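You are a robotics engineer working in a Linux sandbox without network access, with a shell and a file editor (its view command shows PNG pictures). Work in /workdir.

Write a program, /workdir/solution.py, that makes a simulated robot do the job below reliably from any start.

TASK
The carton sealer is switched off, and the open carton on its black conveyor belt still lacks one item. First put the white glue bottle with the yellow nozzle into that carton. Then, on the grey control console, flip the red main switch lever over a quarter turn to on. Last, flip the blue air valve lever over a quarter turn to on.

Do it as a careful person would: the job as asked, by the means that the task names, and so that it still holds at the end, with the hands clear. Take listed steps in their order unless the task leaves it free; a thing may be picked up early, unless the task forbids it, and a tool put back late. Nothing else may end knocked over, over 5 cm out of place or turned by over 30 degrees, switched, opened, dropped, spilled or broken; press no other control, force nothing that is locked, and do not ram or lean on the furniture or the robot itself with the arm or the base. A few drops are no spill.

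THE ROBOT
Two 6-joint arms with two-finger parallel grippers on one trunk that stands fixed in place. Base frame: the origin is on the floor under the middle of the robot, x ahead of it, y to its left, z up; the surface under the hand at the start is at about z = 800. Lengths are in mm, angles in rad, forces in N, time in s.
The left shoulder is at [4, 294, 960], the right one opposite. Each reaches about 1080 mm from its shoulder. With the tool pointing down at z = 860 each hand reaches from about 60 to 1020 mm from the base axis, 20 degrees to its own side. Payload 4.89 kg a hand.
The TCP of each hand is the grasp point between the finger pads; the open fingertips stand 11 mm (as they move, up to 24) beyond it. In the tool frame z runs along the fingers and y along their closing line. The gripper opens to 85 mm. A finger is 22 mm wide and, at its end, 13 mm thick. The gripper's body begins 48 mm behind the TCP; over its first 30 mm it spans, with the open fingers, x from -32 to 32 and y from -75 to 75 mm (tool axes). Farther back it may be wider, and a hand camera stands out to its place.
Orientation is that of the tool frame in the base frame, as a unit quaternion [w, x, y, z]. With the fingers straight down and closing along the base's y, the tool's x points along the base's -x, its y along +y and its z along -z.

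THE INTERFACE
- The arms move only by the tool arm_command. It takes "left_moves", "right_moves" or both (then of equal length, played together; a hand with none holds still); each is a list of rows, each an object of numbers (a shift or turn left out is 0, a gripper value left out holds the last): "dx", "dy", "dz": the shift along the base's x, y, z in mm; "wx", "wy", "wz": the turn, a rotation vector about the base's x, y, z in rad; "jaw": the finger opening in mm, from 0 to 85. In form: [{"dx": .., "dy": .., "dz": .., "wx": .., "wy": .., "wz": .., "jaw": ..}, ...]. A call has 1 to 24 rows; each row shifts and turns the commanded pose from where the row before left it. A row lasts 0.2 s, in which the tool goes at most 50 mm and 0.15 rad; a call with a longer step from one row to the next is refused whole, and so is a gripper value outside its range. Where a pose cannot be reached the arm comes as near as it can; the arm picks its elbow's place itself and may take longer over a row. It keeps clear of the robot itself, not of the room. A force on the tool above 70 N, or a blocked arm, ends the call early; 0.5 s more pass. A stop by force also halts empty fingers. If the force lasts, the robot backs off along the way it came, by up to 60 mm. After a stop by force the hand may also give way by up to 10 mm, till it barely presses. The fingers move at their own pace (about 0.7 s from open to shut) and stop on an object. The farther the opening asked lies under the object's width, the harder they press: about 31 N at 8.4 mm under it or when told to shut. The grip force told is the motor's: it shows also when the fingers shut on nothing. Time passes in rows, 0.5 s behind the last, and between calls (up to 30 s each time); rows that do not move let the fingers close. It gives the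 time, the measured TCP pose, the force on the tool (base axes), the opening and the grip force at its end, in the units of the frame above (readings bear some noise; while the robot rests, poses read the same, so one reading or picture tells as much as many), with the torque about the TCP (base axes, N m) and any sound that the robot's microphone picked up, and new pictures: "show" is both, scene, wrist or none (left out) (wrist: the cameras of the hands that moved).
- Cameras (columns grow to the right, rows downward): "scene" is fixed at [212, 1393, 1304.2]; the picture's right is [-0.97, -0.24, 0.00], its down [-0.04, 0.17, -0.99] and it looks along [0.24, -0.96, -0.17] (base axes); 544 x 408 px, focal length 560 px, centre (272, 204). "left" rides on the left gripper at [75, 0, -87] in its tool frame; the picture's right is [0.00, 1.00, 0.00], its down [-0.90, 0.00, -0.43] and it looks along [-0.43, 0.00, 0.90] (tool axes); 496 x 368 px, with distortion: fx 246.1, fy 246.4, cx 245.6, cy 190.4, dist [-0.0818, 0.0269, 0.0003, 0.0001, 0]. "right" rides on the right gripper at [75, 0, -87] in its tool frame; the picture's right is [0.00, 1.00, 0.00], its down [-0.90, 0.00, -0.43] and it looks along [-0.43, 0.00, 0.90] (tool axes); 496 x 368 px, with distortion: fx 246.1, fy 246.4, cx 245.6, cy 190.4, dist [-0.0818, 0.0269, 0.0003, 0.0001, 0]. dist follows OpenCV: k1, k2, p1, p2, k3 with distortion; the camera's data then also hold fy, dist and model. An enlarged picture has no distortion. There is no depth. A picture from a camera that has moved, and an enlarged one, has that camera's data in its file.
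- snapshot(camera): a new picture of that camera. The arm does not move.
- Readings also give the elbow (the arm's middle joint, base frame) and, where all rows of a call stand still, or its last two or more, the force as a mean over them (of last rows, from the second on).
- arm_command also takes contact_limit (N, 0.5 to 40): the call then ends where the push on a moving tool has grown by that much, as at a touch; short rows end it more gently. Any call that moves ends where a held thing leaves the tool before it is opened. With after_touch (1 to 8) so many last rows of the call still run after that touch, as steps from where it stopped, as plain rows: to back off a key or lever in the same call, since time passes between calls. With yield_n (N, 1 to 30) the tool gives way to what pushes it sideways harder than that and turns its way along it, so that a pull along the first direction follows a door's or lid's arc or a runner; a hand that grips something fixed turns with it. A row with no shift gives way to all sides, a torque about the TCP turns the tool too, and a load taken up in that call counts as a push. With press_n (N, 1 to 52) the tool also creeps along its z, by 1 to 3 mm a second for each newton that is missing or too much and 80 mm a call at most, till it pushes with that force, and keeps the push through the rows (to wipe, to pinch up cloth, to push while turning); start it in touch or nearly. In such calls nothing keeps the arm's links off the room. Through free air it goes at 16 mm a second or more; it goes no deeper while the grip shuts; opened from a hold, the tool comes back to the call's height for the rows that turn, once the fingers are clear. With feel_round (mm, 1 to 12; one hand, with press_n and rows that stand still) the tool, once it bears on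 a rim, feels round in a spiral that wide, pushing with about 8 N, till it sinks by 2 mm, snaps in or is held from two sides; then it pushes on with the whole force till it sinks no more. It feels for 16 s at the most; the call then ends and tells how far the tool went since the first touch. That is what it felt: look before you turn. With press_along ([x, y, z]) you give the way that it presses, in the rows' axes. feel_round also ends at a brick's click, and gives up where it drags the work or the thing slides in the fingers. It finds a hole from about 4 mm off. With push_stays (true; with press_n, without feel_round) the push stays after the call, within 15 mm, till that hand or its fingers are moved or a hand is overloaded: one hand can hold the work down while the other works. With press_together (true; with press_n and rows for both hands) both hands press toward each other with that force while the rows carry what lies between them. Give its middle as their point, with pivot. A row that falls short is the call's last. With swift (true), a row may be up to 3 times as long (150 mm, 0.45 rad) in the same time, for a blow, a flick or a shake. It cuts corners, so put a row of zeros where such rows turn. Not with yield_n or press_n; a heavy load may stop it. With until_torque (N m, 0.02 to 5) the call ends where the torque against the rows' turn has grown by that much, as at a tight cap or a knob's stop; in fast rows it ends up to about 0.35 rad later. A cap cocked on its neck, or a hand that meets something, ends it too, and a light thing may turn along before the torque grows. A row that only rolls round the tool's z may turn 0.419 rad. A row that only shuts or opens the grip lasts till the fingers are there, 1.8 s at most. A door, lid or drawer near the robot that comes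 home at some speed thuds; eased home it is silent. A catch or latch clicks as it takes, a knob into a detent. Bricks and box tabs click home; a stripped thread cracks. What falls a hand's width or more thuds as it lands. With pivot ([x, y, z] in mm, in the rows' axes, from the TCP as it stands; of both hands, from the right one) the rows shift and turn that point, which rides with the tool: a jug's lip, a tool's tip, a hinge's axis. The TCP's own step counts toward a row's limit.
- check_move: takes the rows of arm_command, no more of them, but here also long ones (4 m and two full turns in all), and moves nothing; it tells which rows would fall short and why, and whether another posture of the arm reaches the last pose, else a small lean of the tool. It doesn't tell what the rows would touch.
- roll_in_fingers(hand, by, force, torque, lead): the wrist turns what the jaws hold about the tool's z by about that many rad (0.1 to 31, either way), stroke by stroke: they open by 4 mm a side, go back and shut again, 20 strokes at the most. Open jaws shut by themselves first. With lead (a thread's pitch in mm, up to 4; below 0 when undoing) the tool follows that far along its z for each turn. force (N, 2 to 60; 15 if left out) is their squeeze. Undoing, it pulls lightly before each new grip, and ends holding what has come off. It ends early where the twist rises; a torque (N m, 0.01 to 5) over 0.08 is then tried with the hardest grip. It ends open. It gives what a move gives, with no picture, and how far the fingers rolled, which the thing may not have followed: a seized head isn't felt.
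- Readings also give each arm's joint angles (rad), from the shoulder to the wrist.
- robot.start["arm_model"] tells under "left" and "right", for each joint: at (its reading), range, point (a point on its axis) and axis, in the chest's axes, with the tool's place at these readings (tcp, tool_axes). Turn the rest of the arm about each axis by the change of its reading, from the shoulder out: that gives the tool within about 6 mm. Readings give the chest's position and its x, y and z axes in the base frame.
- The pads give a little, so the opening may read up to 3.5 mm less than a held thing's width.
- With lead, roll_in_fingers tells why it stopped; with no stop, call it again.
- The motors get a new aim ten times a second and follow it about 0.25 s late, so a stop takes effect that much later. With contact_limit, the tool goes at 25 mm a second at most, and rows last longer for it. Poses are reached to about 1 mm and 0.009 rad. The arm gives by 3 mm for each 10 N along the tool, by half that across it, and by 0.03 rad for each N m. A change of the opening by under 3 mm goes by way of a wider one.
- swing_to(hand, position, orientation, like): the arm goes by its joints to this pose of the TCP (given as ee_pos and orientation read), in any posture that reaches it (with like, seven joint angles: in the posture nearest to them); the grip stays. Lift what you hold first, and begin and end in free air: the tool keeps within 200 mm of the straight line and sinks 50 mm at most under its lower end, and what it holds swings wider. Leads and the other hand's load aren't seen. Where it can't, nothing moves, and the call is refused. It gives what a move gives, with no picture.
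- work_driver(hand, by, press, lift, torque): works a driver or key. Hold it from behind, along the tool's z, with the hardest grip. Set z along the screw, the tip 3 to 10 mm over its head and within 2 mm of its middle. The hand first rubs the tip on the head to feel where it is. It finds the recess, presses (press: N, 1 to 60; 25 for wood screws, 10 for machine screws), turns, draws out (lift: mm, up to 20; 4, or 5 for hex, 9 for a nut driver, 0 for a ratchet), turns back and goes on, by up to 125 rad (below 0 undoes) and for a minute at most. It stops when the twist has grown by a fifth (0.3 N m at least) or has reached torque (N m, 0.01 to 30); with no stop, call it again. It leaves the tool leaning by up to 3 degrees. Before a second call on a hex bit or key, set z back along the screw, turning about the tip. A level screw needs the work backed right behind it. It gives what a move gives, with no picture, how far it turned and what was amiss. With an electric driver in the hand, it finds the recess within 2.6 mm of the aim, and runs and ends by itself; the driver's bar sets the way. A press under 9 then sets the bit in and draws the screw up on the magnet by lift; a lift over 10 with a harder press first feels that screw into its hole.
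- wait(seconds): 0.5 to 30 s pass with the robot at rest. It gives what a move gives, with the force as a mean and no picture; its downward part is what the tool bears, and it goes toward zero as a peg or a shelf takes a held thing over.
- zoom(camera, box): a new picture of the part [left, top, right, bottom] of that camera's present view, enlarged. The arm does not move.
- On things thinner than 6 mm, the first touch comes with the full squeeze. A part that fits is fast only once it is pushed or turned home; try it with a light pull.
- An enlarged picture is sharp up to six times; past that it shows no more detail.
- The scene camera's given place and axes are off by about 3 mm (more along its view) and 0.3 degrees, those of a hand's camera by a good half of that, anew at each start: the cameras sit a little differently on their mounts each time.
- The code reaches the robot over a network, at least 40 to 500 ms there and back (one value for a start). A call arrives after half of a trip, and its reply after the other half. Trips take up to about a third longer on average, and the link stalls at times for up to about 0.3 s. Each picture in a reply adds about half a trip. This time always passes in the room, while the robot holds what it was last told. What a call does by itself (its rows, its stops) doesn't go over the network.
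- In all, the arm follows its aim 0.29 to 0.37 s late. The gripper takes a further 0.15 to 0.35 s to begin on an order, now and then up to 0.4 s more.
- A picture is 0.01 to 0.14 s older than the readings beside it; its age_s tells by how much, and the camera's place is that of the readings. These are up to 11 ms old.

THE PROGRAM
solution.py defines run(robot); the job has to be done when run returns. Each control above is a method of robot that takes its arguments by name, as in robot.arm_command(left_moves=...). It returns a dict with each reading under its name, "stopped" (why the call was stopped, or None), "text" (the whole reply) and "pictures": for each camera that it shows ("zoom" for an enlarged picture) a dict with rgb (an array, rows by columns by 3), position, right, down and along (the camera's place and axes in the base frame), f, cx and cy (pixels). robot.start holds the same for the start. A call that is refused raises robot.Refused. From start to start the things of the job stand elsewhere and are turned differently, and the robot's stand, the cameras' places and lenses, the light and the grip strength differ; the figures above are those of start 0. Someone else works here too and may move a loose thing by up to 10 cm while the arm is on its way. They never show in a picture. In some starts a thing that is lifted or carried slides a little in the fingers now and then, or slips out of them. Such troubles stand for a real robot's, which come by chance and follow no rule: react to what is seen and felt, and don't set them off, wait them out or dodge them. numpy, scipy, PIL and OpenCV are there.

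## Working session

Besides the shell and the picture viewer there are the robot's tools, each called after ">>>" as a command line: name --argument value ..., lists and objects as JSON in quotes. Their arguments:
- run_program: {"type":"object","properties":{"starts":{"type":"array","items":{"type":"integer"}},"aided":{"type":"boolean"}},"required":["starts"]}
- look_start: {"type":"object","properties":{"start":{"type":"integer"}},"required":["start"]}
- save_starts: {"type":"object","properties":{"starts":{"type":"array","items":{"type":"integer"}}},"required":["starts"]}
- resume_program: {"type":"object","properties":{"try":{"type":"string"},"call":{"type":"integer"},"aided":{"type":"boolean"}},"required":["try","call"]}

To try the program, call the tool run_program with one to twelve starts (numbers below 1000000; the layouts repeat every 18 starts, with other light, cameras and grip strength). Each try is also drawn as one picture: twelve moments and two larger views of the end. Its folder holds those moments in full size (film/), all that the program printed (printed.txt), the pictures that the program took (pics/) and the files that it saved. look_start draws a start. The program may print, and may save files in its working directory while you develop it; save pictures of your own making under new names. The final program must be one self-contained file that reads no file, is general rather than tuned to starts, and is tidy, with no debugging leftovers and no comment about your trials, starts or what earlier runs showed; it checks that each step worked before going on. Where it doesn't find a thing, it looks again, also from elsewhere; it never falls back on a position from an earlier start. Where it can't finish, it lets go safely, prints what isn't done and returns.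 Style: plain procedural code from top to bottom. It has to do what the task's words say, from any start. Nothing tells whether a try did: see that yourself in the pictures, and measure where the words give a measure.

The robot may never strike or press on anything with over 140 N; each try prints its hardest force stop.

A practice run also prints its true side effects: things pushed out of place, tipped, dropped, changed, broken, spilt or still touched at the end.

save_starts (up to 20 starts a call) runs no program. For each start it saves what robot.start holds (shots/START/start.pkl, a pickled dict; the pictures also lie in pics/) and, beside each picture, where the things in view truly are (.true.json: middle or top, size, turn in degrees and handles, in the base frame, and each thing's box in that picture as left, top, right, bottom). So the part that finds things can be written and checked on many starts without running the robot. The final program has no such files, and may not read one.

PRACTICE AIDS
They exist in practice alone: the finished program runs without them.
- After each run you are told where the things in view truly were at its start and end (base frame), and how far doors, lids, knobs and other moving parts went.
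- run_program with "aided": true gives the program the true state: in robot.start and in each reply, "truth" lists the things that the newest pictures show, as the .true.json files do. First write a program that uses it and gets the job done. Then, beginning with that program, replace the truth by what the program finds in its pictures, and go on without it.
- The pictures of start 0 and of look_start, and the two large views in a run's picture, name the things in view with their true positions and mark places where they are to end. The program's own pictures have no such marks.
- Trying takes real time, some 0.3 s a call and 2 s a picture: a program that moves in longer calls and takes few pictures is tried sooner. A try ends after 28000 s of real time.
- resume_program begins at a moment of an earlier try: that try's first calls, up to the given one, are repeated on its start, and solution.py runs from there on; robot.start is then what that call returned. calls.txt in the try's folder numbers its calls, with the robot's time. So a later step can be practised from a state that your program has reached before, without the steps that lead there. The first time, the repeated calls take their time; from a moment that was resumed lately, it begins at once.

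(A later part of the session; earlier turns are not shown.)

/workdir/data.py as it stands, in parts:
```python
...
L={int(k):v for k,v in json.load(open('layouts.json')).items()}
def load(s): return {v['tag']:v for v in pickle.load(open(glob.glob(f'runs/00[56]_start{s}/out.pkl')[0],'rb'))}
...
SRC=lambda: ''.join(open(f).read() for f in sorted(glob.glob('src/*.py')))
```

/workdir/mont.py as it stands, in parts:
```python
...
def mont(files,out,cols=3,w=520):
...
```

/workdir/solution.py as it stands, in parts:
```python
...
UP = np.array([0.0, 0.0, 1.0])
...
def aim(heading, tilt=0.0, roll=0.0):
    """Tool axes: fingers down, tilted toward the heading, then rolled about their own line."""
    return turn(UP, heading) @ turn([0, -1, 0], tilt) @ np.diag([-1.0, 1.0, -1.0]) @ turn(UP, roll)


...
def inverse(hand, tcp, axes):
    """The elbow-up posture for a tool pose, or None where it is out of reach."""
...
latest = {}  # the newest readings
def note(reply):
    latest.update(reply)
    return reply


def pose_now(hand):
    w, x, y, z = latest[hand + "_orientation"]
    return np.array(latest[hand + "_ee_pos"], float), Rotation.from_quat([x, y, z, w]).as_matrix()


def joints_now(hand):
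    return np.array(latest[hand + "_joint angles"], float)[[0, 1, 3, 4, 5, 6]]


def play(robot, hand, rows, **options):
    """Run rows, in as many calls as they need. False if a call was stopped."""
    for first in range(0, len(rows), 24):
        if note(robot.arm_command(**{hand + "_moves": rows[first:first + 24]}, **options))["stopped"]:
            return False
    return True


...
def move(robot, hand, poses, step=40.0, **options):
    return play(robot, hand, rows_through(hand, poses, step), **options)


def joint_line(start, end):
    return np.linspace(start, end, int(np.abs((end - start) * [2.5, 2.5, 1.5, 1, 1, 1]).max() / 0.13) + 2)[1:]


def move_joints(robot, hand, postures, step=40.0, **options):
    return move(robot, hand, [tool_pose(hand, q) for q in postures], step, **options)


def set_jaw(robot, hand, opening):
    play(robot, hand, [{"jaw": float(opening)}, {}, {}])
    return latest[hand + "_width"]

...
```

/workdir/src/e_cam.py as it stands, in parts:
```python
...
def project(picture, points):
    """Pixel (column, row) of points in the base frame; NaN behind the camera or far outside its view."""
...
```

```bash
cd /workdir && cat body.py mk.sh data.py mont.py tplan.py; cat layouts.json; ls runs | tail -40
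```

```text
import json
LAY=%s
LOG=open('log.txt','w')
last=[None]
def rep(tag,h):
    b=[t for t in latest.get('truth',[]) if 'glue' in t['name']][0]
    p,R=pose_now(h); c=R.T@(np.array(b['centre'])-p)
    ch=last[0] is None or np.linalg.norm(c-last[0])>2 or latest['stopped']
    if ch: last[0]=c
    print('*' if ch else ' ',tag,latest['time'],p,'w',latest[h+'_width'],'ff',latest[h+'_finger_force'],'F',latest[h+'_wrist_force'],np.round(c,1),b['tilt'],b['centre'],(latest['stopped'] or '')[:70],latest.get('heard') if 'heard' in latest['text'] else '',file=LOG,flush=True)
def slow(robot,h,poses,step,tag,n=2):
    rows=rows_through(h,poses,step)
    for i in range(0,len(rows),n):
        ok=play(robot,h,rows[i:i+n]); rep(tag,h)
        if not ok or latest[h+'_width']<3: return False
    return True
def run(robot):
    note(robot.start); h='left'
    b=[t for t in latest['truth'] if 'glue' in t['name']][0]
    lay=min(LAY.values(),key=lambda l:np.hypot(*(np.array(l['bottle'][:2])-b['centre'][:2])))
    c=np.array([*lay['carton'][:2],np.radians(lay['carton'][2])]); bx=carton_panels(c)
    r=plan_release(h,c,bx)
    if r is None: return
    q,gap=r; p,R=tool_pose(h,q); cap=np.array([0,0,CAP_ON_PADS]); foot=cap-CAP_HEIGHT*R[2]
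    way,cl=plan_way_out(h,q,cap,foot,bx); print('*',gap,q,np.degrees(np.arcsin(R[2,0])),b['centre'],file=LOG)
    def grasp(b):
        capw=np.array([*b['centre'][:2],800+CAP_HEIGHT]); opts=[]
        for psi in np.arange(0,6.28,.1):
            Rg=turn(UP,psi)@R; pg=capw-Rg@cap; qs=[inverse(h,pg+UP*d,Rg) for d in(0,250)]
            if all(x is not None for x in qs): opts.append((abs(qs[0][5]-way[-1][5]*.8),pg,Rg,qs[1]))
        return min(opts,key=lambda o:o[0])[1:]
    pg,Rg,qh=grasp(b)
    move_joints(robot,h,joint_line(joints_now(h),qh)); set_jaw(robot,h,65)
    move(robot,h,[(pg+UP*80,Rg)],show='wrist')
    b=[t for t in latest['truth'] if 'glue' in t['name']][0]; pg,Rg,qh=grasp(b)
    move(robot,h,[(pg+UP*60,Rg),(pg,Rg)],20)
    set_jaw(robot,h,0); rep('grip',h)
    ok=slow(robot,h,[(pg+UP*30,Rg)],5,'lift') and slow(robot,h,[(pg+UP*330,Rg)],30,'high')
    ok=ok and slow(robot,h,[tool_pose(h,x) for x in joint_line(joints_now(h),way[-1])],30,'top',4)
    ok=ok and slow(robot,h,[tool_pose(h,x) for x in way[-2:2:-1]],20,'down',4)
    if not ok:
        robot.wait(seconds=1); note(robot.snapshot(camera=h)); rep('lost',h); return
    move_joints(robot,h,way[2::-1],10,contact_limit=3); rep('end',h)
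    set_jaw(robot,h,RELEASE_JAW); play(robot,h,[{}]*4,show='wrist'); rep('open',h)
    move_joints(robot,h,way[1:],20,show='wrist'); rep('out',h)
python3 - <<'P'
import glob
s=''.join(open(f).read() for f in ['src/a_head.py','src/b_kin.py','src/c_plan.py','src/d_move.py'])
open('solution.py','w').write(s+open('body.py').read()%open('layouts.json').read())
P
import pickle,glob,json,numpy as np,cv2
L={int(k):v for k,v in json.load(open('layouts.json')).items()}
def load(s): return {v['tag']:v for v in pickle.load(open(glob.glob(f'runs/00[56]_start{s}/out.pkl')[0],'rb'))}
def runpic(f):
    p=json.load(open(f[:-4]+'.json')); p={k:(np.array(v) if isinstance(v,list) else v) for k,v in p.items()}; p['rgb']=cv2.imread(f)[...,::-1].copy(); return p
SRC=lambda: ''.join(open(f).read() for f in sorted(glob.glob('src/*.py')))
import sys,cv2,numpy as np
def mont(files,out,cols=3,w=520):
    ims=[]
    for f in files:
        im=cv2.imread(f) if isinstance(f,str) else f
        im=cv2.resize(im,(w,int(w*im.shape[0]/im.shape[1])),interpolation=cv2.INTER_AREA if im.shape[1]>w else cv2.INTER_CUBIC)
        if isinstance(f,str): cv2.putText(im,f.replace('runs/','').replace('pics/','')[-34:-4],(4,14),0,.45,(0,255,255),1)
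        ims.append(im)
    H=max(i.shape[0] for i in ims)
    ims=[np.vstack([i,np.zeros((H-i.shape[0],w,3),np.uint8)]) for i in ims]
    while len(ims)%cols: ims.append(np.zeros((H,w,3),np.uint8))
    cv2.imwrite(out,np.vstack([np.hstack(ims[i:i+cols]) for i in range(0,len(ims),cols)]))
if __name__=='__main__': mont(sys.argv[4:],sys.argv[1],int(sys.argv[2]),int(sys.argv[3]))
import json,time,sys
exec(open('src/a_head.py').read()+open('src/b_kin.py').read()+open('src/c_plan.py').read())
np.set_printoptions(precision=2,suppress=True,linewidth=200)
L=json.load(open('layouts.json'))
for s,l in L.items():
    c=np.array([*l['carton'][:2],np.radians(l['carton'][2])]); bx=carton_panels(c)
    for h in SIDE:
        t=time.time(); r=plan_release(h,c,bx)
        if r is None: continue
        q,gap=r; p,R=tool_pose(h,q); cap=np.array([0,0,CAP_ON_PADS]); foot=cap-CAP_HEIGHT*R[2]
        if gap>100: continue
        way,cl=plan_way_out(h,q,cap,foot,bx)
        P,Rs,_=forward(h,way); lean=np.degrees(np.arccos(np.clip((Rs@unit(cap-foot))[:,2],-1,1)))
        print(s,h,'gap %.0f alpha %.0f'%(gap,np.degrees(np.arcsin(R[2,0]))),q,'n',len(way),'cl %.0f %.0f lean %.0f'%(cl[0],cl.min(),lean.max()),'top',P[-1].round(),'%.1fs'%(time.time()-t),flush=True)
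{"0": {"carton": [906.0, 157.0, 130.0], "bottle": [429.0, 354.0, 78.0], "main": [590.0, -70.0]}, "1": {"carton": [946.0, -80.0, 99.0], "bottle": [388.0, 417.0, 3.0], "main": [590.0, -120.0]}, "2": {"carton": [932.0, 80.0, -11.0], "bottle": [301.0, 348.0, -165.0], "main": [640.0, -120.0]}, "3": {"carton": [968.0, 151.0, 76.0], "bottle": [430.0, 96.0, 10.0], "main": [640.0, -70.0]}, "4": {"carton": [999.0, 3.0, -174.0], "bottle": [377.0, 535.0, 54.0], "main": [640.0, -20.0]}, "5": {"carton": [909.0, 166.0, -64.0], "bottle": [381.0, 25.0, -23.0], "main": [640.0, -20.0]}, "6": {"carton": [914.0, 294.0, -71.0], "bottle": [315.0, 476.0, -140.0], "main": [640.0, -20.0]}, "7": {"carton": [924.0, 22.0, 3.0], "bottle": [379.0, 3.0, -87.0], "main": [590.0, -70.0]}, "8": {"carton": [928.0, -56.0, -1.0], "bottle": [386.0, 229.0, 143.0], "main": [590.0, -70.0]}, "9": {"carton": [933.0, 55.0, -122.0], "bottle": [299.0, 274.0, -8.0], "main": [590.0, -70.0]}, "10": {"carton": [885.0, -15.0, -113.0], "bottle": [389.0, 185.0, 118.0], "main": [590.0, -70.0]}, "11": {"carton": [989.0, 85.0, -170.0], "bottle": [394.0, 261.0, -56.0], "main": [640.0, -70.0]}, "12": {"carton": [925.0, 1.0, -103.0], "bottle": [356.0, 291.0, 88.0], "main": [590.0, -120.0]}, "13": {"carton": [853.0, 333.0, 101.0], "bottle": [384.0, 449.0, 19.0], "main": [590.0, -20.0]}, "14": {"carton": [863.0, 202.0, -128.0], "bottle": [364.0, 144.0, -121.0], "main": [590.0, -70.0]}, "15": {"carton": [919.0, 148.0, -96.0], "bottle": [382.0, 360.0, 73.0], "main": [590.0, -70.0]}, "16": {"carton": [903.0, -81.0, 64.0], "bottle": [250.0, 217.0, 140.0], "main": [590.0, -70.0]}, "17": {"carton": [894.0, 27.0, 73.0], "bottle": [299.0, 252.0, 68.0], "main": [590.0, -20.0]}}002_start0
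003_start0
004_start0
005_start0
005_start1
005_start2
005_start3
005_start4
005_start5
005_start6
005_start7
005_start8
006_start10
006_start11
006_start12
006_start13
006_start14
006_start15
006_start16
006_start17
006_start9
007_start0
007_start4
008_start19
008_start20
008_start21
008_start22
008_start23
008_start24
008_start25
008_start26
008_start4
008_start40
```

```bash
cd /workdir && cat > v.py <<'E'
from data import *
from mont import mont
d=load(0); print(d.keys()); 
for k,v in d.items(): print(k,v.keys(),list(v['pics'].keys()))
print(d['c1']['pics']['left'].keys())
for t in d['c1']['truth']: print(t)
ims=[]
for s in (0,3,7,13):
    d=load(s)
    for t,c in (('start','scene'),('start','left'),('c1','left'),('c2','left')):
        ims.append(d[t]['pics'][c]['rgb'][...,::-1].copy())
mont(ims,'view/a.png',4,480)
E
python3 v.py; ls view | head -50
```

```text
dict_keys(['start', 'b1', 'b2', 'c1', 'c2'])
start dict_keys(['tag', 'pics', 'truth']) ['scene', 'right', 'left']
b1 dict_keys(['tag', 'pics', 'truth']) ['left']
b2 dict_keys(['tag', 'pics', 'truth']) ['left']
c1 dict_keys(['tag', 'pics', 'truth']) ['left']
c2 dict_keys(['tag', 'pics', 'truth']) ['left']
dict_keys(['position', 'right', 'down', 'along', 'f', 'cx', 'cy', 'fy', 'dist', 'model', 'age_s', 'rgb'])
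{'name': 'craft glue bottle', 'centre': [429.0, 354.0, 887.0], 'size': [66.0, 42.0, 175.0], 'yaw': 78.0, 'tilt': 0, 'foot_top_z': [800.0, 975.0]}
{'name': 'main switch', 'centre': [590.0, -70.0, 872.0], 'handles': [[590.0, -70.0, 881.0]], 'moves': 'turns', 'axis': [0.0, 0.0, -1.0], 'pivot': [590.0, -70.0, 860.0], 'now': 0.0, 'shut_open': [0.0, 90.0]}
{'name': 'air valve', 'centre': [590.0, -150.0, 872.0], 'handles': [[590.0, -150.0, 881.0]], 'moves': 'turns', 'axis': [0.0, 0.0, -1.0], 'pivot': [590.0, -150.0, 860.0], 'now': 0.0, 'shut_open': [0.0, 90.0]}
{'name': 'back flap of the open carton', 'centre': [814.0, 78.0, 1120.0], 'handles': [[812.0, 77.0, 1165.0]], 'moves': 'turns', 'axis': [-0.65, 0.76, 0.0], 'pivot': [816.0, 80.0, 1062.0], 'now': -3.0, 'shut_open': [90.0, 0.0]}
{'name': 'leading flap of the open carton', 'centre': [801.0, 280.0, 1113.0], 'handles': [[810.0, 269.0, 1156.0]], 'moves': 'turns', 'axis': [0.76, 0.65, 0.0], 'pivot': [790.0, 292.0, 1057.0], 'now': 17.0, 'shut_open': [90.0, 0.0]}
{'name': 'reset button', 'centre': [505.0, -175.0, 866.0], 'handles': [[505.0, -175.0, 872.0]], 'moves': 'slides', 'axis': [0.0, 0.0, -1.0], 'now': -0.0, 'shut_open': [0.0, 5.0]}
{'name': 'stop button', 'centre': [505.0, -120.0, 866.0], 'handles': [[505.0, -120.0, 872.0]], 'moves': 'slides', 'axis': [0.0, 0.0, -1.0], 'now': -0.0, 'shut_open': [0.0, 5.0]}
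{'name': 'jog button', 'centre': [505.0, -230.0, 866.0], 'handles': [[505.0, -230.0, 872.0]], 'moves': 'slides', 'axis': [0.0, 0.0, -1.0], 'now': -0.0, 'shut_open': [0.0, 5.0]}
{'name': 'start button', 'centre': [505.0, -65.0, 866.0], 'handles': [[505.0, -65.0, 872.0]], 'moves': 'slides', 'axis': [0.0, 0.0, -1.0], 'now': -0.0, 'shut_open': [0.0, 5.0]}
a.png
left0.png
left1.png
left2.png
right0.png
right1.png
right2.png
scene0.png
scene1.png
scene2.png
```

View /workdir/view/a.png

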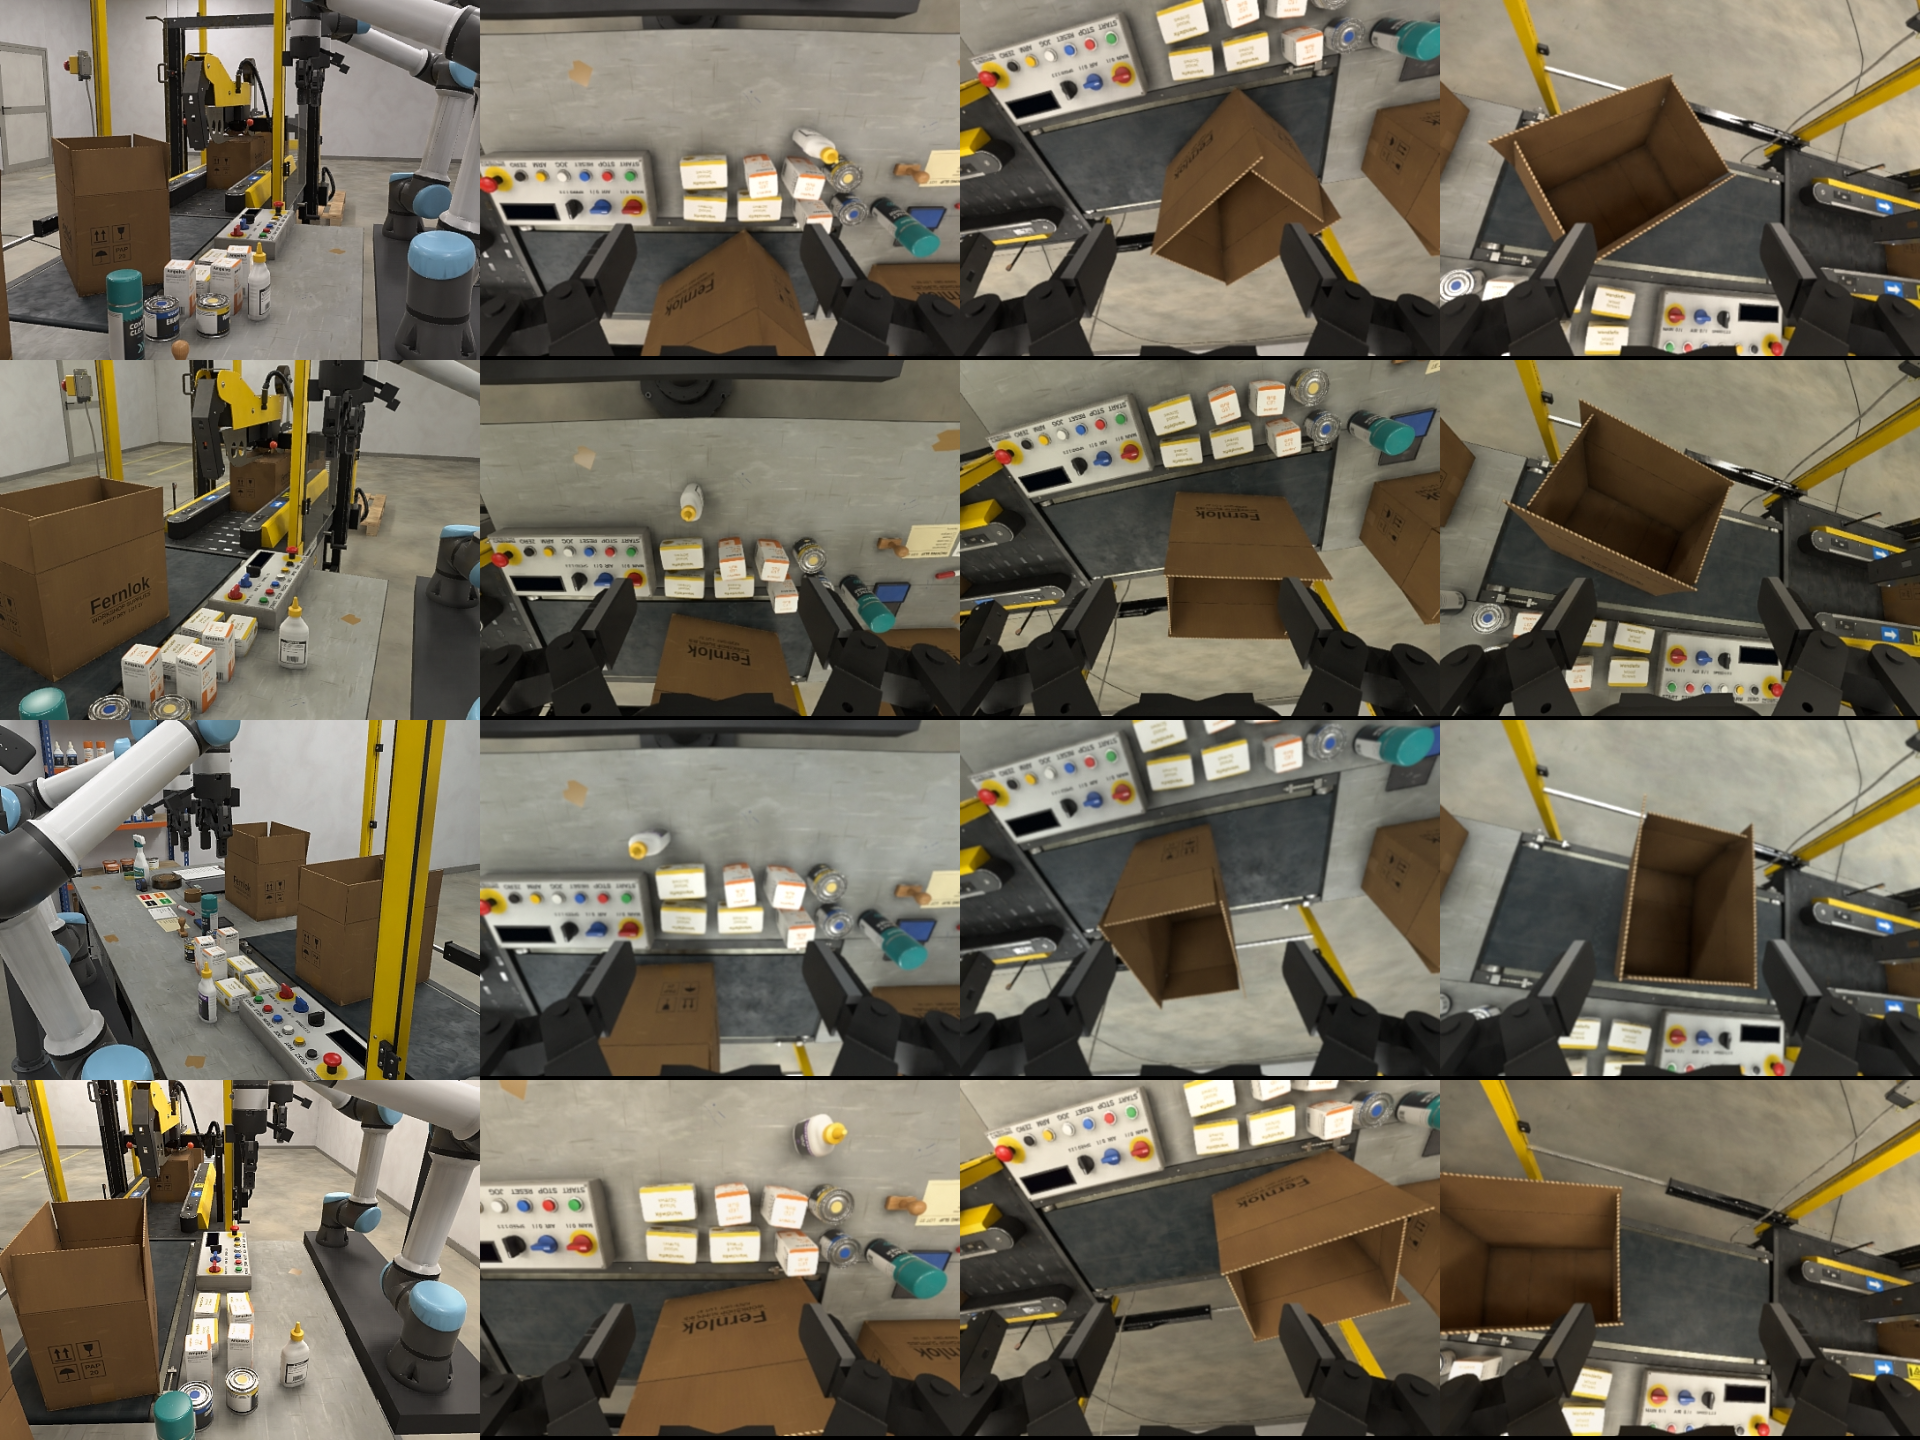

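```bash
cd /workdir && cat > body_lever.py <<'E'
LOG=open('log.txt','w')
def rep(tag,h):
    p,R=pose_now(h)
    lv=[(t['name'],t['now']) for t in latest.get('truth',[]) if t['name'] in('main switch','air valve')]
    print(tag,latest['time'],p,'yaw %.1f'%np.degrees(np.arctan2(-R[1,0],-R[0,0])),'w',latest[h+'_width'],'ff',latest[h+'_finger_force'],'F',latest[h+'_wrist_force'],'T',latest[h+'_wrist_torque'],lv,(latest['stopped'] or '')[:70],latest.get('heard') if 'heard' in latest['text'] else '',file=LOG,flush=True)
def run(robot):
    note(robot.start); h='right'
    T={t['name']:t for t in latest['truth']}
    for name in ('main switch','air valve'):
        p=np.array(T[name]['pivot']); R=aim(np.pi/2)
        q=inverse(h,[p[0],p[1],1000],R); print(q,file=LOG)
        move_joints(robot,h,joint_line(joints_now(h),q)); set_jaw(robot,h,36)
        move(robot,h,[([p[0],p[1],960],R)],show='wrist'); rep('above',h)
        move(robot,h,[([p[0],p[1],915],R)]); 
        move(robot,h,[([p[0],p[1],896],R)],10,contact_limit=8,show='wrist'); rep('down',h)
        set_jaw(robot,h,0); rep('grip',h)
        for i in range(11):
            play(robot,h,[{'wz':-0.075}]*2,show='wrist' if i in(5,10) else 'none'); rep('turn',h)
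        set_jaw(robot,h,36); rep('open',h)
        p1,R1=pose_now(h)
        move(robot,h,[(p1+UP*80,R1)],show='wrist'); rep('up',h)
E
cat src/[abcd]_*.py body_lever.py > solution.py
```

```text
(no output)
```

>>> run_program --starts '[0,1]' --aided true

```text
start 0: the program ran to its end; ended at 55 s after 38 calls; force stops 0; side effects: none; picture: runs/009_start0/film.png
truly, at the start (base frame, mm): craft glue bottle middle [429.0, 354.0, 887.0], turned 78.0 degrees; main switch middle [590.0, -70.0, 872.0], turned to 0.0 degrees (shut 0.0, open 90.0); air valve middle [590.0, -150.0, 872.0], turned to 0.0 degrees (shut 0.0, open 90.0); reset button middle [505.0, -175.0, 866.0], slid to -0.0 (shut 0.0, open 5.0); stop button middle [505.0, -120.0, 866.0], slid to -0.0 (shut 0.0, open 5.0); jog button middle [505.0, -230.0, 866.0], slid to -0.0 (shut 0.0, open 5.0); start button middle [505.0, -65.0, 866.0], slid to -0.0 (shut 0.0, open 5.0)
truly, at the end (base frame, mm): craft glue bottle middle [429.0, 354.0, 887.0], turned 78.0 degrees; main switch middle [590.0, -70.0, 872.0], turned to 90.0 degrees (shut 0.0, open 90.0); air valve middle [590.0, -150.0, 872.0], turned to 90.0 degrees (shut 0.0, open 90.0); speed dial middle [590.0, -225.0, 872.0], turned to 45.0 degrees (shut 0.0, open 90.0); reset button middle [505.0, -175.0, 866.0], slid to -0.0 (shut 0.0, open 5.0); stop button middle [505.0, -120.0, 866.0], slid to -0.0 (shut 0.0, open 5.0); jog button middle [505.0, -230.0, 866.0], slid to -0.0 (shut 0.0, open 5.0); start button middle [505.0, -65.0, 866.0], slid to -0.0 (shut 0.0, open 5.0); arm button middle [505.0, -285.0, 866.0], slid to -0.0 (shut 0.0, open 5.0); counter zero button middle [505.0, -340.0, 866.0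], slid to -0.0 (shut 0.0, open 5.0); front emergency stop middle [515.0, -405.0, 886.0], slid to 0.0 (shut 0.0, open 8.0); box of wood screws middle [605.0, 107.0, 826.0], turned -94.0 degrees; box of wood screws middle [510.0, 107.0, 826.0], turned -87.0 degrees; back flap of the open carton middle [814.0, 78.0, 1120.0], turned to -3.0 degrees (shut 90.0, open 0.0); light bulb box middle [505.0, 237.0, 859.0], turned -82.0 degrees; box of wood screws middle [605.0, 247.0, 826.0], turned -88.0 degrees
truly, parts that move: main switch turns from 0 (shut) to 90 (open) degrees: 0 at the start, 0 to 90 on the way, 90 at the end; air valve turns from 0 (shut) to 90 (open) degrees: 0 at the start, 0 to 90 on the way, 90 at the end; reset button slides from 0 (shut) to 5 (open) mm: -0 at the start, -0 to -0 on the way, -0 at the end; stop button slides from 0 (shut) to 5 (open) mm: -0 at the start, -0 to -0 on the way, -0 at the end; jog button slides from 0 (shut) to 5 (open) mm: -0 at the start, -0 to -0 on the way, -0 at the end; start button slides from 0 (shut) to 5 (open) mm: -0 at the start, -0 to -0 on the way, -0 at the end; speed dial turns from 0 (shut) to 90 (open) degrees: 45 at the start, 45 to 45 on the way, 45 at the end; arm button slides from 0 (shut) to 5 (open) mm: -0 at the start, -0 to -0 on the way, -0 at the end

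start 1: the program ran to its end; ended at 59 s after 38 calls; force stops 0; side effects: none; picture: runs/009_start1/film.png
truly, at the start (base frame, mm): craft glue bottle middle [388.0, 417.0, 887.0], turned 3.0 degrees; main switch middle [590.0, -120.0, 872.0], turned to 0.0 degrees (shut 0.0, open 90.0); air valve middle [590.0, -200.0, 872.0], turned to 0.0 degrees (shut 0.0, open 90.0); stop button middle [505.0, -170.0, 866.0], slid to -0.0 (shut 0.0, open 5.0); reset button middle [505.0, -225.0, 866.0], slid to -0.0 (shut 0.0, open 5.0); start button middle [505.0, -115.0, 866.0], slid to -0.0 (shut 0.0, open 5.0); jog button middle [505.0, -280.0, 866.0], slid to -0.0 (shut 0.0, open 5.0); speed dial middle [590.0, -275.0, 872.0], turned to 45.0 degrees (shut 0.0, open 90.0); back flap of the open carton middle [826.0, -98.0, 1120.0], turned to -3.0 degrees (shut 90.0, open 0.0); arm button middle [505.0, -335.0, 866.0], slid to -0.0 (shut 0.0, open 5.0); counter zero button middle [505.0, -390.0, 866.0], slid to -0.0 (shut 0.0, open 5.0)
truly, at the end (base frame, mm): craft glue bottle middle [388.0, 417.0, 887.0], turned 3.0 degrees; main switch middle [590.0, -120.0, 872.0], turned to 90.0 degrees (shut 0.0, open 90.0); air valve middle [590.0, -200.0, 872.0], turned to 90.0 degrees (shut 0.0, open 90.0); speed dial middle [590.0, -275.0, 872.0], turned to 45.0 degrees (shut 0.0, open 90.0); reset button middle [505.0, -225.0, 866.0], slid to -0.0 (shut 0.0, open 5.0); stop button middle [505.0, -170.0, 866.0], slid to -0.0 (shut 0.0, open 5.0); jog button middle [505.0, -280.0, 866.0], slid to -0.0 (shut 0.0, open 5.0); start button middle [505.0, -115.0, 866.0], slid to -0.0 (shut 0.0, open 5.0); arm button middle [505.0, -335.0, 866.0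], slid to -0.0 (shut 0.0, open 5.0); counter zero button middle [505.0, -390.0, 866.0], slid to -0.0 (shut 0.0, open 5.0); front emergency stop middle [515.0, -455.0, 886.0], slid to 0.0 (shut 0.0, open 8.0); box of wood screws middle [605.0, 46.0, 826.0], turned -94.0 degrees; back flap of the open carton middle [826.0, -98.0, 1120.0], turned to -3.0 degrees (shut 90.0, open 0.0); box of wood screws middle [510.0, 46.0, 826.0], turned -87.0 degrees; open carton middle [946.0, -80.0, 934.0], turned 99.0 degrees; light bulb box middle [505.0, 176.0, 859.0], turned -82.0 degrees
truly, parts that move: main switch turns from 0 (shut) to 90 (open) degrees: 0 at the start, 0 to 90 on the way, 90 at the end; air valve turns from 0 (shut) to 90 (open) degrees: 0 at the start, 0 to 90 on the way, 90 at the end; stop button slides from 0 (shut) to 5 (open) mm: -0 at the start, -0 to -0 on the way, -0 at the end; reset button slides from 0 (shut) to 5 (open) mm: -0 at the start, -0 to -0 on the way, -0 at the end; start button slides from 0 (shut) to 5 (open) mm: -0 at the start, -0 to -0 on the way, -0 at the end; jog button slides from 0 (shut) to 5 (open) mm: -0 at the start, -0 to -0 on the way, -0 at the end; speed dial turns from 0 (shut) to 90 (open) degrees: 45 at the start, 45 to 45 on the way, 45 at the end; back flap of the open carton turns from 90 (shut) to 0 (open) degrees: -3 at the start, -3 to -3 on the way, -3 at the end
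```

```bash
cd /workdir && cat runs/009_start0/log.txt; ls runs/009_start0/pics; python3 mont.py view/a.png 4 480 $(ls runs/009_start0/pics/*right.png | tail -10)
```

```text
[ 0.37106061  0.35236178  1.52122402  1.8735858   1.57079633 -1.19973572]
above 6.7 [592.7 -70.3 959.4] yaw 90.1 w 36.5 ff 0.1 F [-0.1, -0.3, 0.1] T [-0.02, 0.02, 0.01] [('main switch', 0.0), ('air valve', 0.0)]  
down 9.4 [590.2 -70.7 896.2] yaw 89.6 w 36.5 ff 0.0 F [0.2, 0.2, 0.7] T [0.02, 0.0, 0.0] [('main switch', 0.0), ('air valve', 0.0)]  
grip 11.4 [590.  -70.7 896.2] yaw 89.6 w 12.1 ff 30.8 F [0.0, -1.3, -0.3] T [0.27, 0.12, 0.06] [('main switch', 0.4), ('air valve', 0.0)]  
turn 12.6 [589.9 -70.7 896.2] yaw 81.2 w 12.1 ff 30.6 F [-0.5, -0.1, 0.9] T [-0.05, 0.24, 0.05] [('main switch', 8.8), ('air valve', 0.0)]  
turn 13.9 [589.8 -70.7 896.2] yaw 72.8 w 12.1 ff 30.1 F [-1.0, 0.2, 3.2] T [-0.43, 0.17, -0.07] [('main switch', 17.3), ('air valve', 0.0)]  
turn 15.1 [589.7 -70.7 896.1] yaw 64.2 w 12.1 ff 30.0 F [-0.5, -1.2, 2.2] T [0.42, -0.23, 0.03] [('main switch', 25.8), ('air valve', 0.0)]  
turn 16.2 [589.5 -70.5 896.1] yaw 55.5 w 12.1 ff 30.7 F [1.3, 0.6, 0.2] T [-0.16, -0.14, 0.01] [('main switch', 34.3), ('air valve', 0.0)]  
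turn 17.4 [589.4 -70.5 896.1] yaw 46.8 w 12.1 ff 31.1 F [-0.6, -1.2, 0.1] T [0.36, -0.27, 0.05] [('main switch', 43.2), ('air valve', 0.0)]  
turn 18.6 [589.4 -70.4 896.1] yaw 38.2 w 12.1 ff 30.7 F [-0.5, -0.4, 0.5] T [0.02, 0.0, -0.01] [('main switch', 51.7), ('air valve', 0.0)]  
turn 19.8 [589.3 -70.3 896.1] yaw 29.7 w 12.1 ff 31.0 F [0.2, 1.0, 2.1] T [-0.24, 0.4, 0.02] [('main switch', 60.2), ('air valve', 0.0)]  
turn 20.9 [589.3 -70.3 896.1] yaw 20.7 w 12.1 ff 31.0 F [0.2, 3.6, 0.4] T [-0.11, 0.38, 0.05] [('main switch', 69.2), ('air valve', 0.0)]  
turn 22.1 [589.3 -70.2 896.2] yaw 12.7 w 12.1 ff 30.7 F [-0.9, 2.7, -0.3] T [0.11, 0.1, 0.03] [('main switch', 77.3), ('air valve', 0.0)]  
turn 23.3 [589.3 -70.2 896.2] yaw 3.6 w 12.1 ff 30.8 F [-0.5, 2.4, 0.1] T [-0.04, 0.07, 0.01] [('main switch', 86.4), ('air valve', 0.0)]  
turn 24.4 [589.  -70.1 896.2] yaw -3.1 w 13.1 ff 30.9 F [-2.2, 2.3, -0.6] T [0.08, -0.06, 1.0] [('main switch', 90.0), ('air valve', 0.0)]  click
open 26.5 [589.3 -70.8 896.1] yaw -4.7 w 35.8 ff 0.1 F [0.6, -0.5, -0.1] T [0.0, 0.03, 0.01] [('main switch', 90.0), ('air valve', 0.0)]  
up 27.8 [588.9 -72.1 977.2] yaw -4.7 w 35.8 ff 0.1 F [-0.1, -0.8, -0.9] T [-0.01, 0.02, 0.02] [('main switch', 90.0), ('air valve', 0.0)]  
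[ 0.24393412  0.25999139  1.64537053  1.90536192  1.57079633 -1.32686221]
above 33.8 [ 591.4 -150.3  960.5] yaw 90.2 w 35.8 ff 0.1 F [-0.2, 0.2, 0.1] T [0.0, -0.01, -0.01] [('main switch', 90.0), ('air valve', 0.0)]  
down 36.5 [ 588.9 -150.1  895.1] yaw 89.7 w 35.8 ff 0.0 F [0.1, -0.4, -0.5] T [0.0, 0.03, 0.0] [('main switch', 90.0), ('air valve', 0.0)]  
grip 38.5 [ 589.9 -150.2  895.2] yaw 89.7 w 12.0 ff 30.7 F [2.8, -1.0, 2.7] T [-0.06, 0.26, 0.06] [('main switch', 90.0), ('air valve', 0.3)]  
turn 39.7 [ 589.9 -150.2  895.2] yaw 81.4 w 12.0 ff 31.1 F [5.2, -2.6, -0.5] T [0.11, 0.12, 0.09] [('main switch', 90.0), ('air valve', 8.6)]  
turn 40.9 [ 589.9 -150.2  895.2] yaw 72.5 w 12.0 ff 31.4 F [4.2, -4.8, 1.1] T [-0.2, 0.04, 0.01] [('main switch', 90.0), ('air valve', 17.4)]  
turn 42.0 [ 589.8 -150.2  895.2] yaw 64.1 w 12.0 ff 30.6 F [7.1, -3.7, 1.3] T [-0.18, -0.25, 0.02] [('main switch', 90.0), ('air valve', 25.9)]  
turn 43.2 [ 589.8 -150.1  895.2] yaw 55.5 w 12.0 ff 31.2 F [4.3, -4.5, 0.2] T [0.23, -0.29, 0.05] [('main switch', 90.0), ('air valve', 34.3)]  
turn 44.3 [ 589.8 -150.1  895.2] yaw 47.0 w 12.0 ff 31.0 F [7.0, -3.6, -1.0] T [0.14, -0.29, 0.04] [('main switch', 90.0), ('air valve', 42.9)]  
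turn 45.5 [ 589.8 -150.1  895.2] yaw 38.2 w 12.0 ff 30.6 F [6.9, -1.2, 1.8] T [0.0, 0.18, 0.02] [('main switch', 90.0), ('air valve', 51.8)]  
turn 46.7 [ 589.8 -150.1  895.2] yaw 29.7 w 12.0 ff 30.4 F [4.1, -1.2, 2.5] T [-0.26, -0.11, 0.04] [('main switch', 90.0), ('air valve', 60.2)]  
turn 47.9 [ 589.8 -150.   895.2] yaw 21.3 w 12.0 ff 31.0 F [4.8, -4.6, 2.4] T [-0.08, 0.13, 0.01] [('main switch', 90.0), ('air valve', 68.7)]  
turn 49.0 [ 589.8 -150.1  895.2] yaw 12.9 w 12.0 ff 30.9 F [4.8, -0.8, 1.8] T [-0.21, 0.26, 0.06] [('main switch', 90.0), ('air valve', 77.2)]  
turn 50.2 [ 589.8 -150.   895.2] yaw 3.8 w 12.0 ff 31.1 F [4.0, -3.0, 3.0] T [0.12, -0.14, 0.01] [('main switch', 90.0), ('air valve', 86.2)]  
turn 51.5 [ 589.4 -150.1  895.1] yaw -3.0 w 13.1 ff 30.9 F [2.9, -1.9, 1.3] T [0.03, -0.23, 0.94] [('main switch', 90.0), ('air valve', 90.0)]  click
open 53.9 [ 589.2 -150.1  895.1] yaw -3.0 w 35.5 ff 0.1 F [0.3, -0.3, 0.0] T [-0.03, 0.0, -0.01] [('main switch', 90.0), ('air valve', 90.0)]  
up 55.2 [ 588.8 -148.8  973.2] yaw -4.6 w 35.5 ff 0.1 F [-0.8, 0.5, 0.1] T [-0.02, -0.02, 0.0] [('main switch', 90.0), ('air valve', 90.0)]  
000_left.json
000_left.png
000_right.json
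000_right.png
000_scene.json
000_scene.png
004_right.json
004_right.png
006_right.json
006_right.png
015_right.json
015_right.png
021_right.json
021_right.png
023_right.json
023_right.png
027_right.json
027_right.png
029_right.json
029_right.png
038_right.json
038_right.png
044_right.json
044_right.png
047_right.json
047_right.png
```

View /workdir/view/a.png

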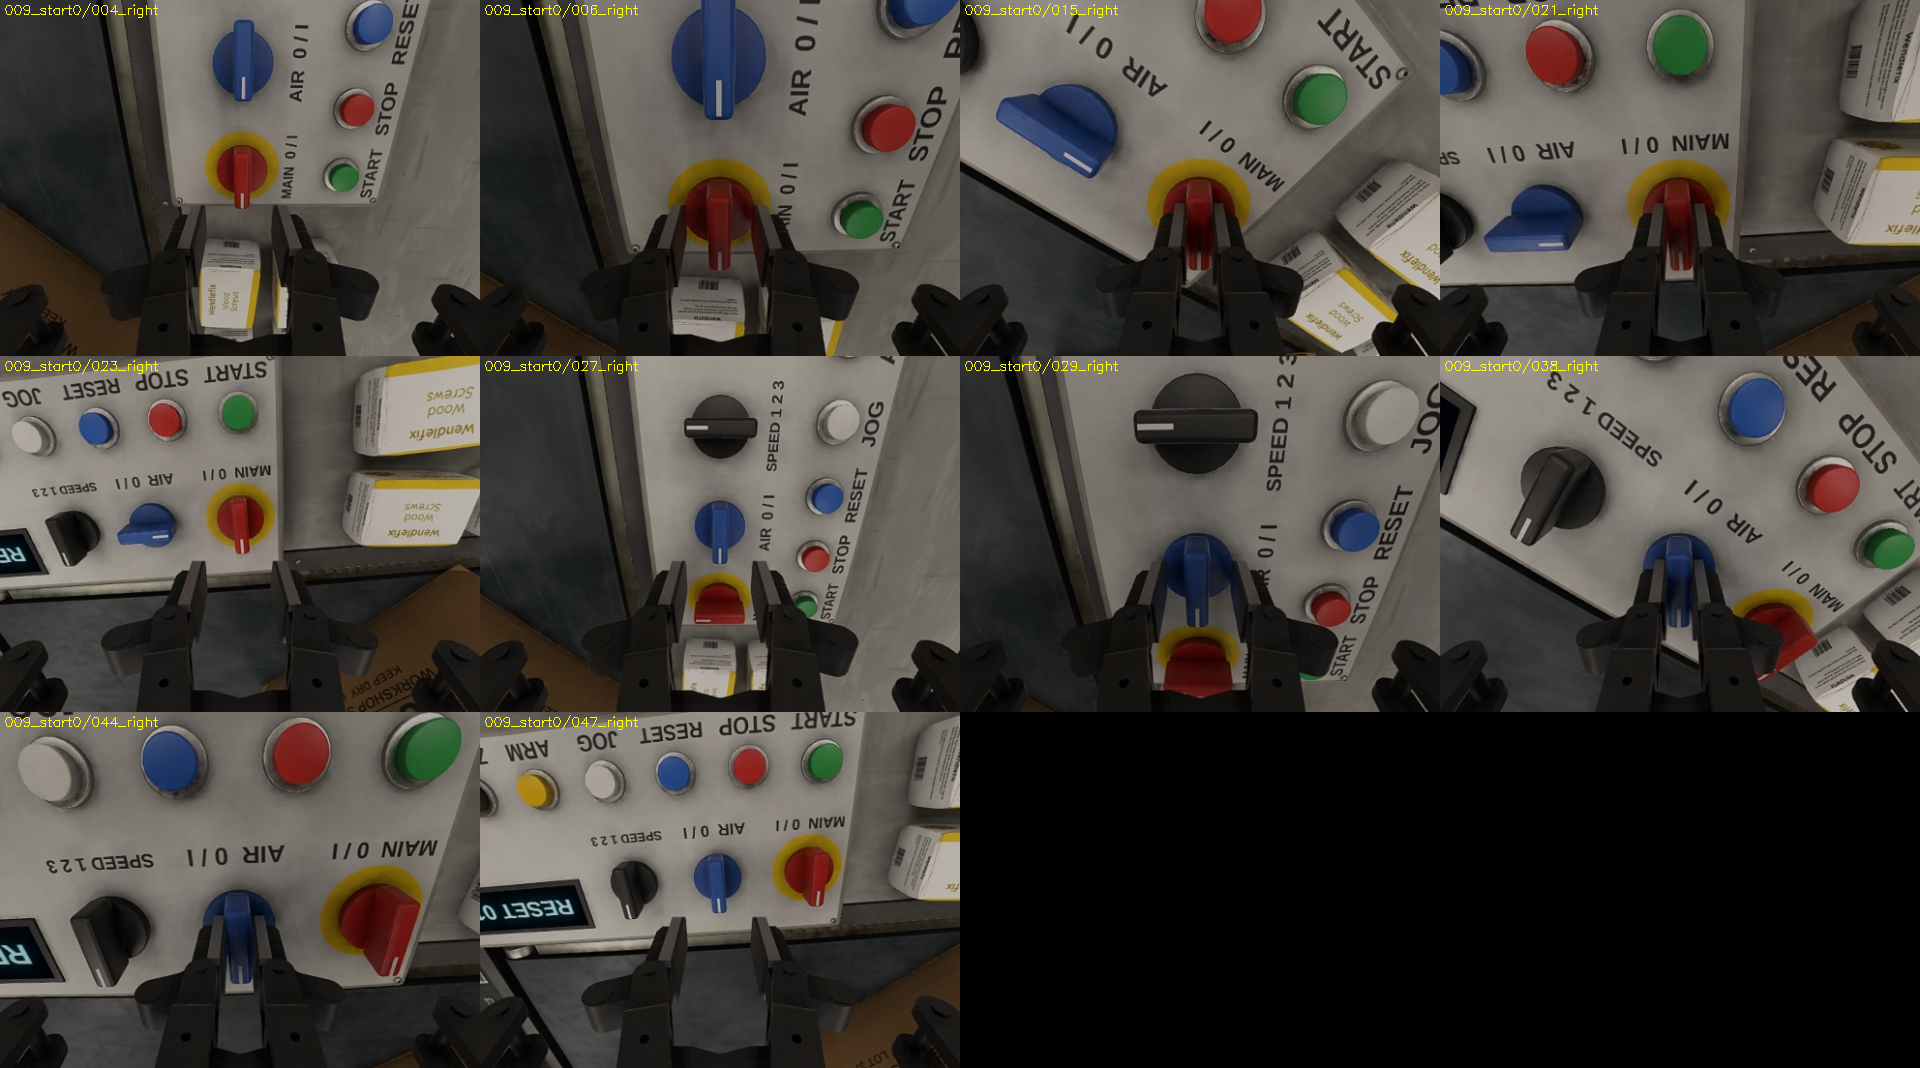

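```bash
cd /workdir && ls runs/008_start4 runs/008_start4/pics | head -40; cat > v.py <<'E'
from data import *
from mont import mont
exec(SRC())
def rings(profile,n=24):
    a=np.linspace(0,2*np.pi,n,endpoint=False)
    return np.array([(r*np.cos(t),r*np.sin(t),z) for r,z in profile for t in a])
ims=[]
for s,tag,cam in ((0,'b2','left'),(3,'b2','left'),(5,'b1','left'),(3,'start','scene'),(13,'start','scene'),(9,'b2','left'),(10,'start','left'),(11,'b2','left')):
    p=load(s)[tag]['pics'][cam]; b=np.array([*L[s]['bottle'][:2],800.])
    c=project(p,b+[0,0,120]); K=5; h=48
    im=cv2.getRectSubPix(p['rgb'][...,::-1].copy(),(2*h+1,2*h+1),tuple(map(float,c))); im=cv2.resize(im,None,fx=K,fy=K,interpolation=cv2.INTER_CUBIC)
    for prof in ([(14.5,131),(14.5,150)],[(7.5,150),(2.5,175)]):
        px=(project(p,rings(prof)+b)-c+h+.5)*K-.5
        cv2.polylines(im,[cv2.convexHull((px*16).astype(np.int32))],True,(255,0,0),1,cv2.LINE_AA,4)
    ims.append(im)
mont(ims,'view/a.png',4,480)
E
python3 v.py
```

```text
runs/008_start4:
calls.txt
film
film.png
log.txt
pics
printed.txt
solution.py

runs/008_start4/pics:
000_left.json
000_left.png
000_right.json
000_right.png
000_scene.json
000_scene.png
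004_left.json
004_left.png
041_left.json
041_left.png
042_left.json
042_left.png
```

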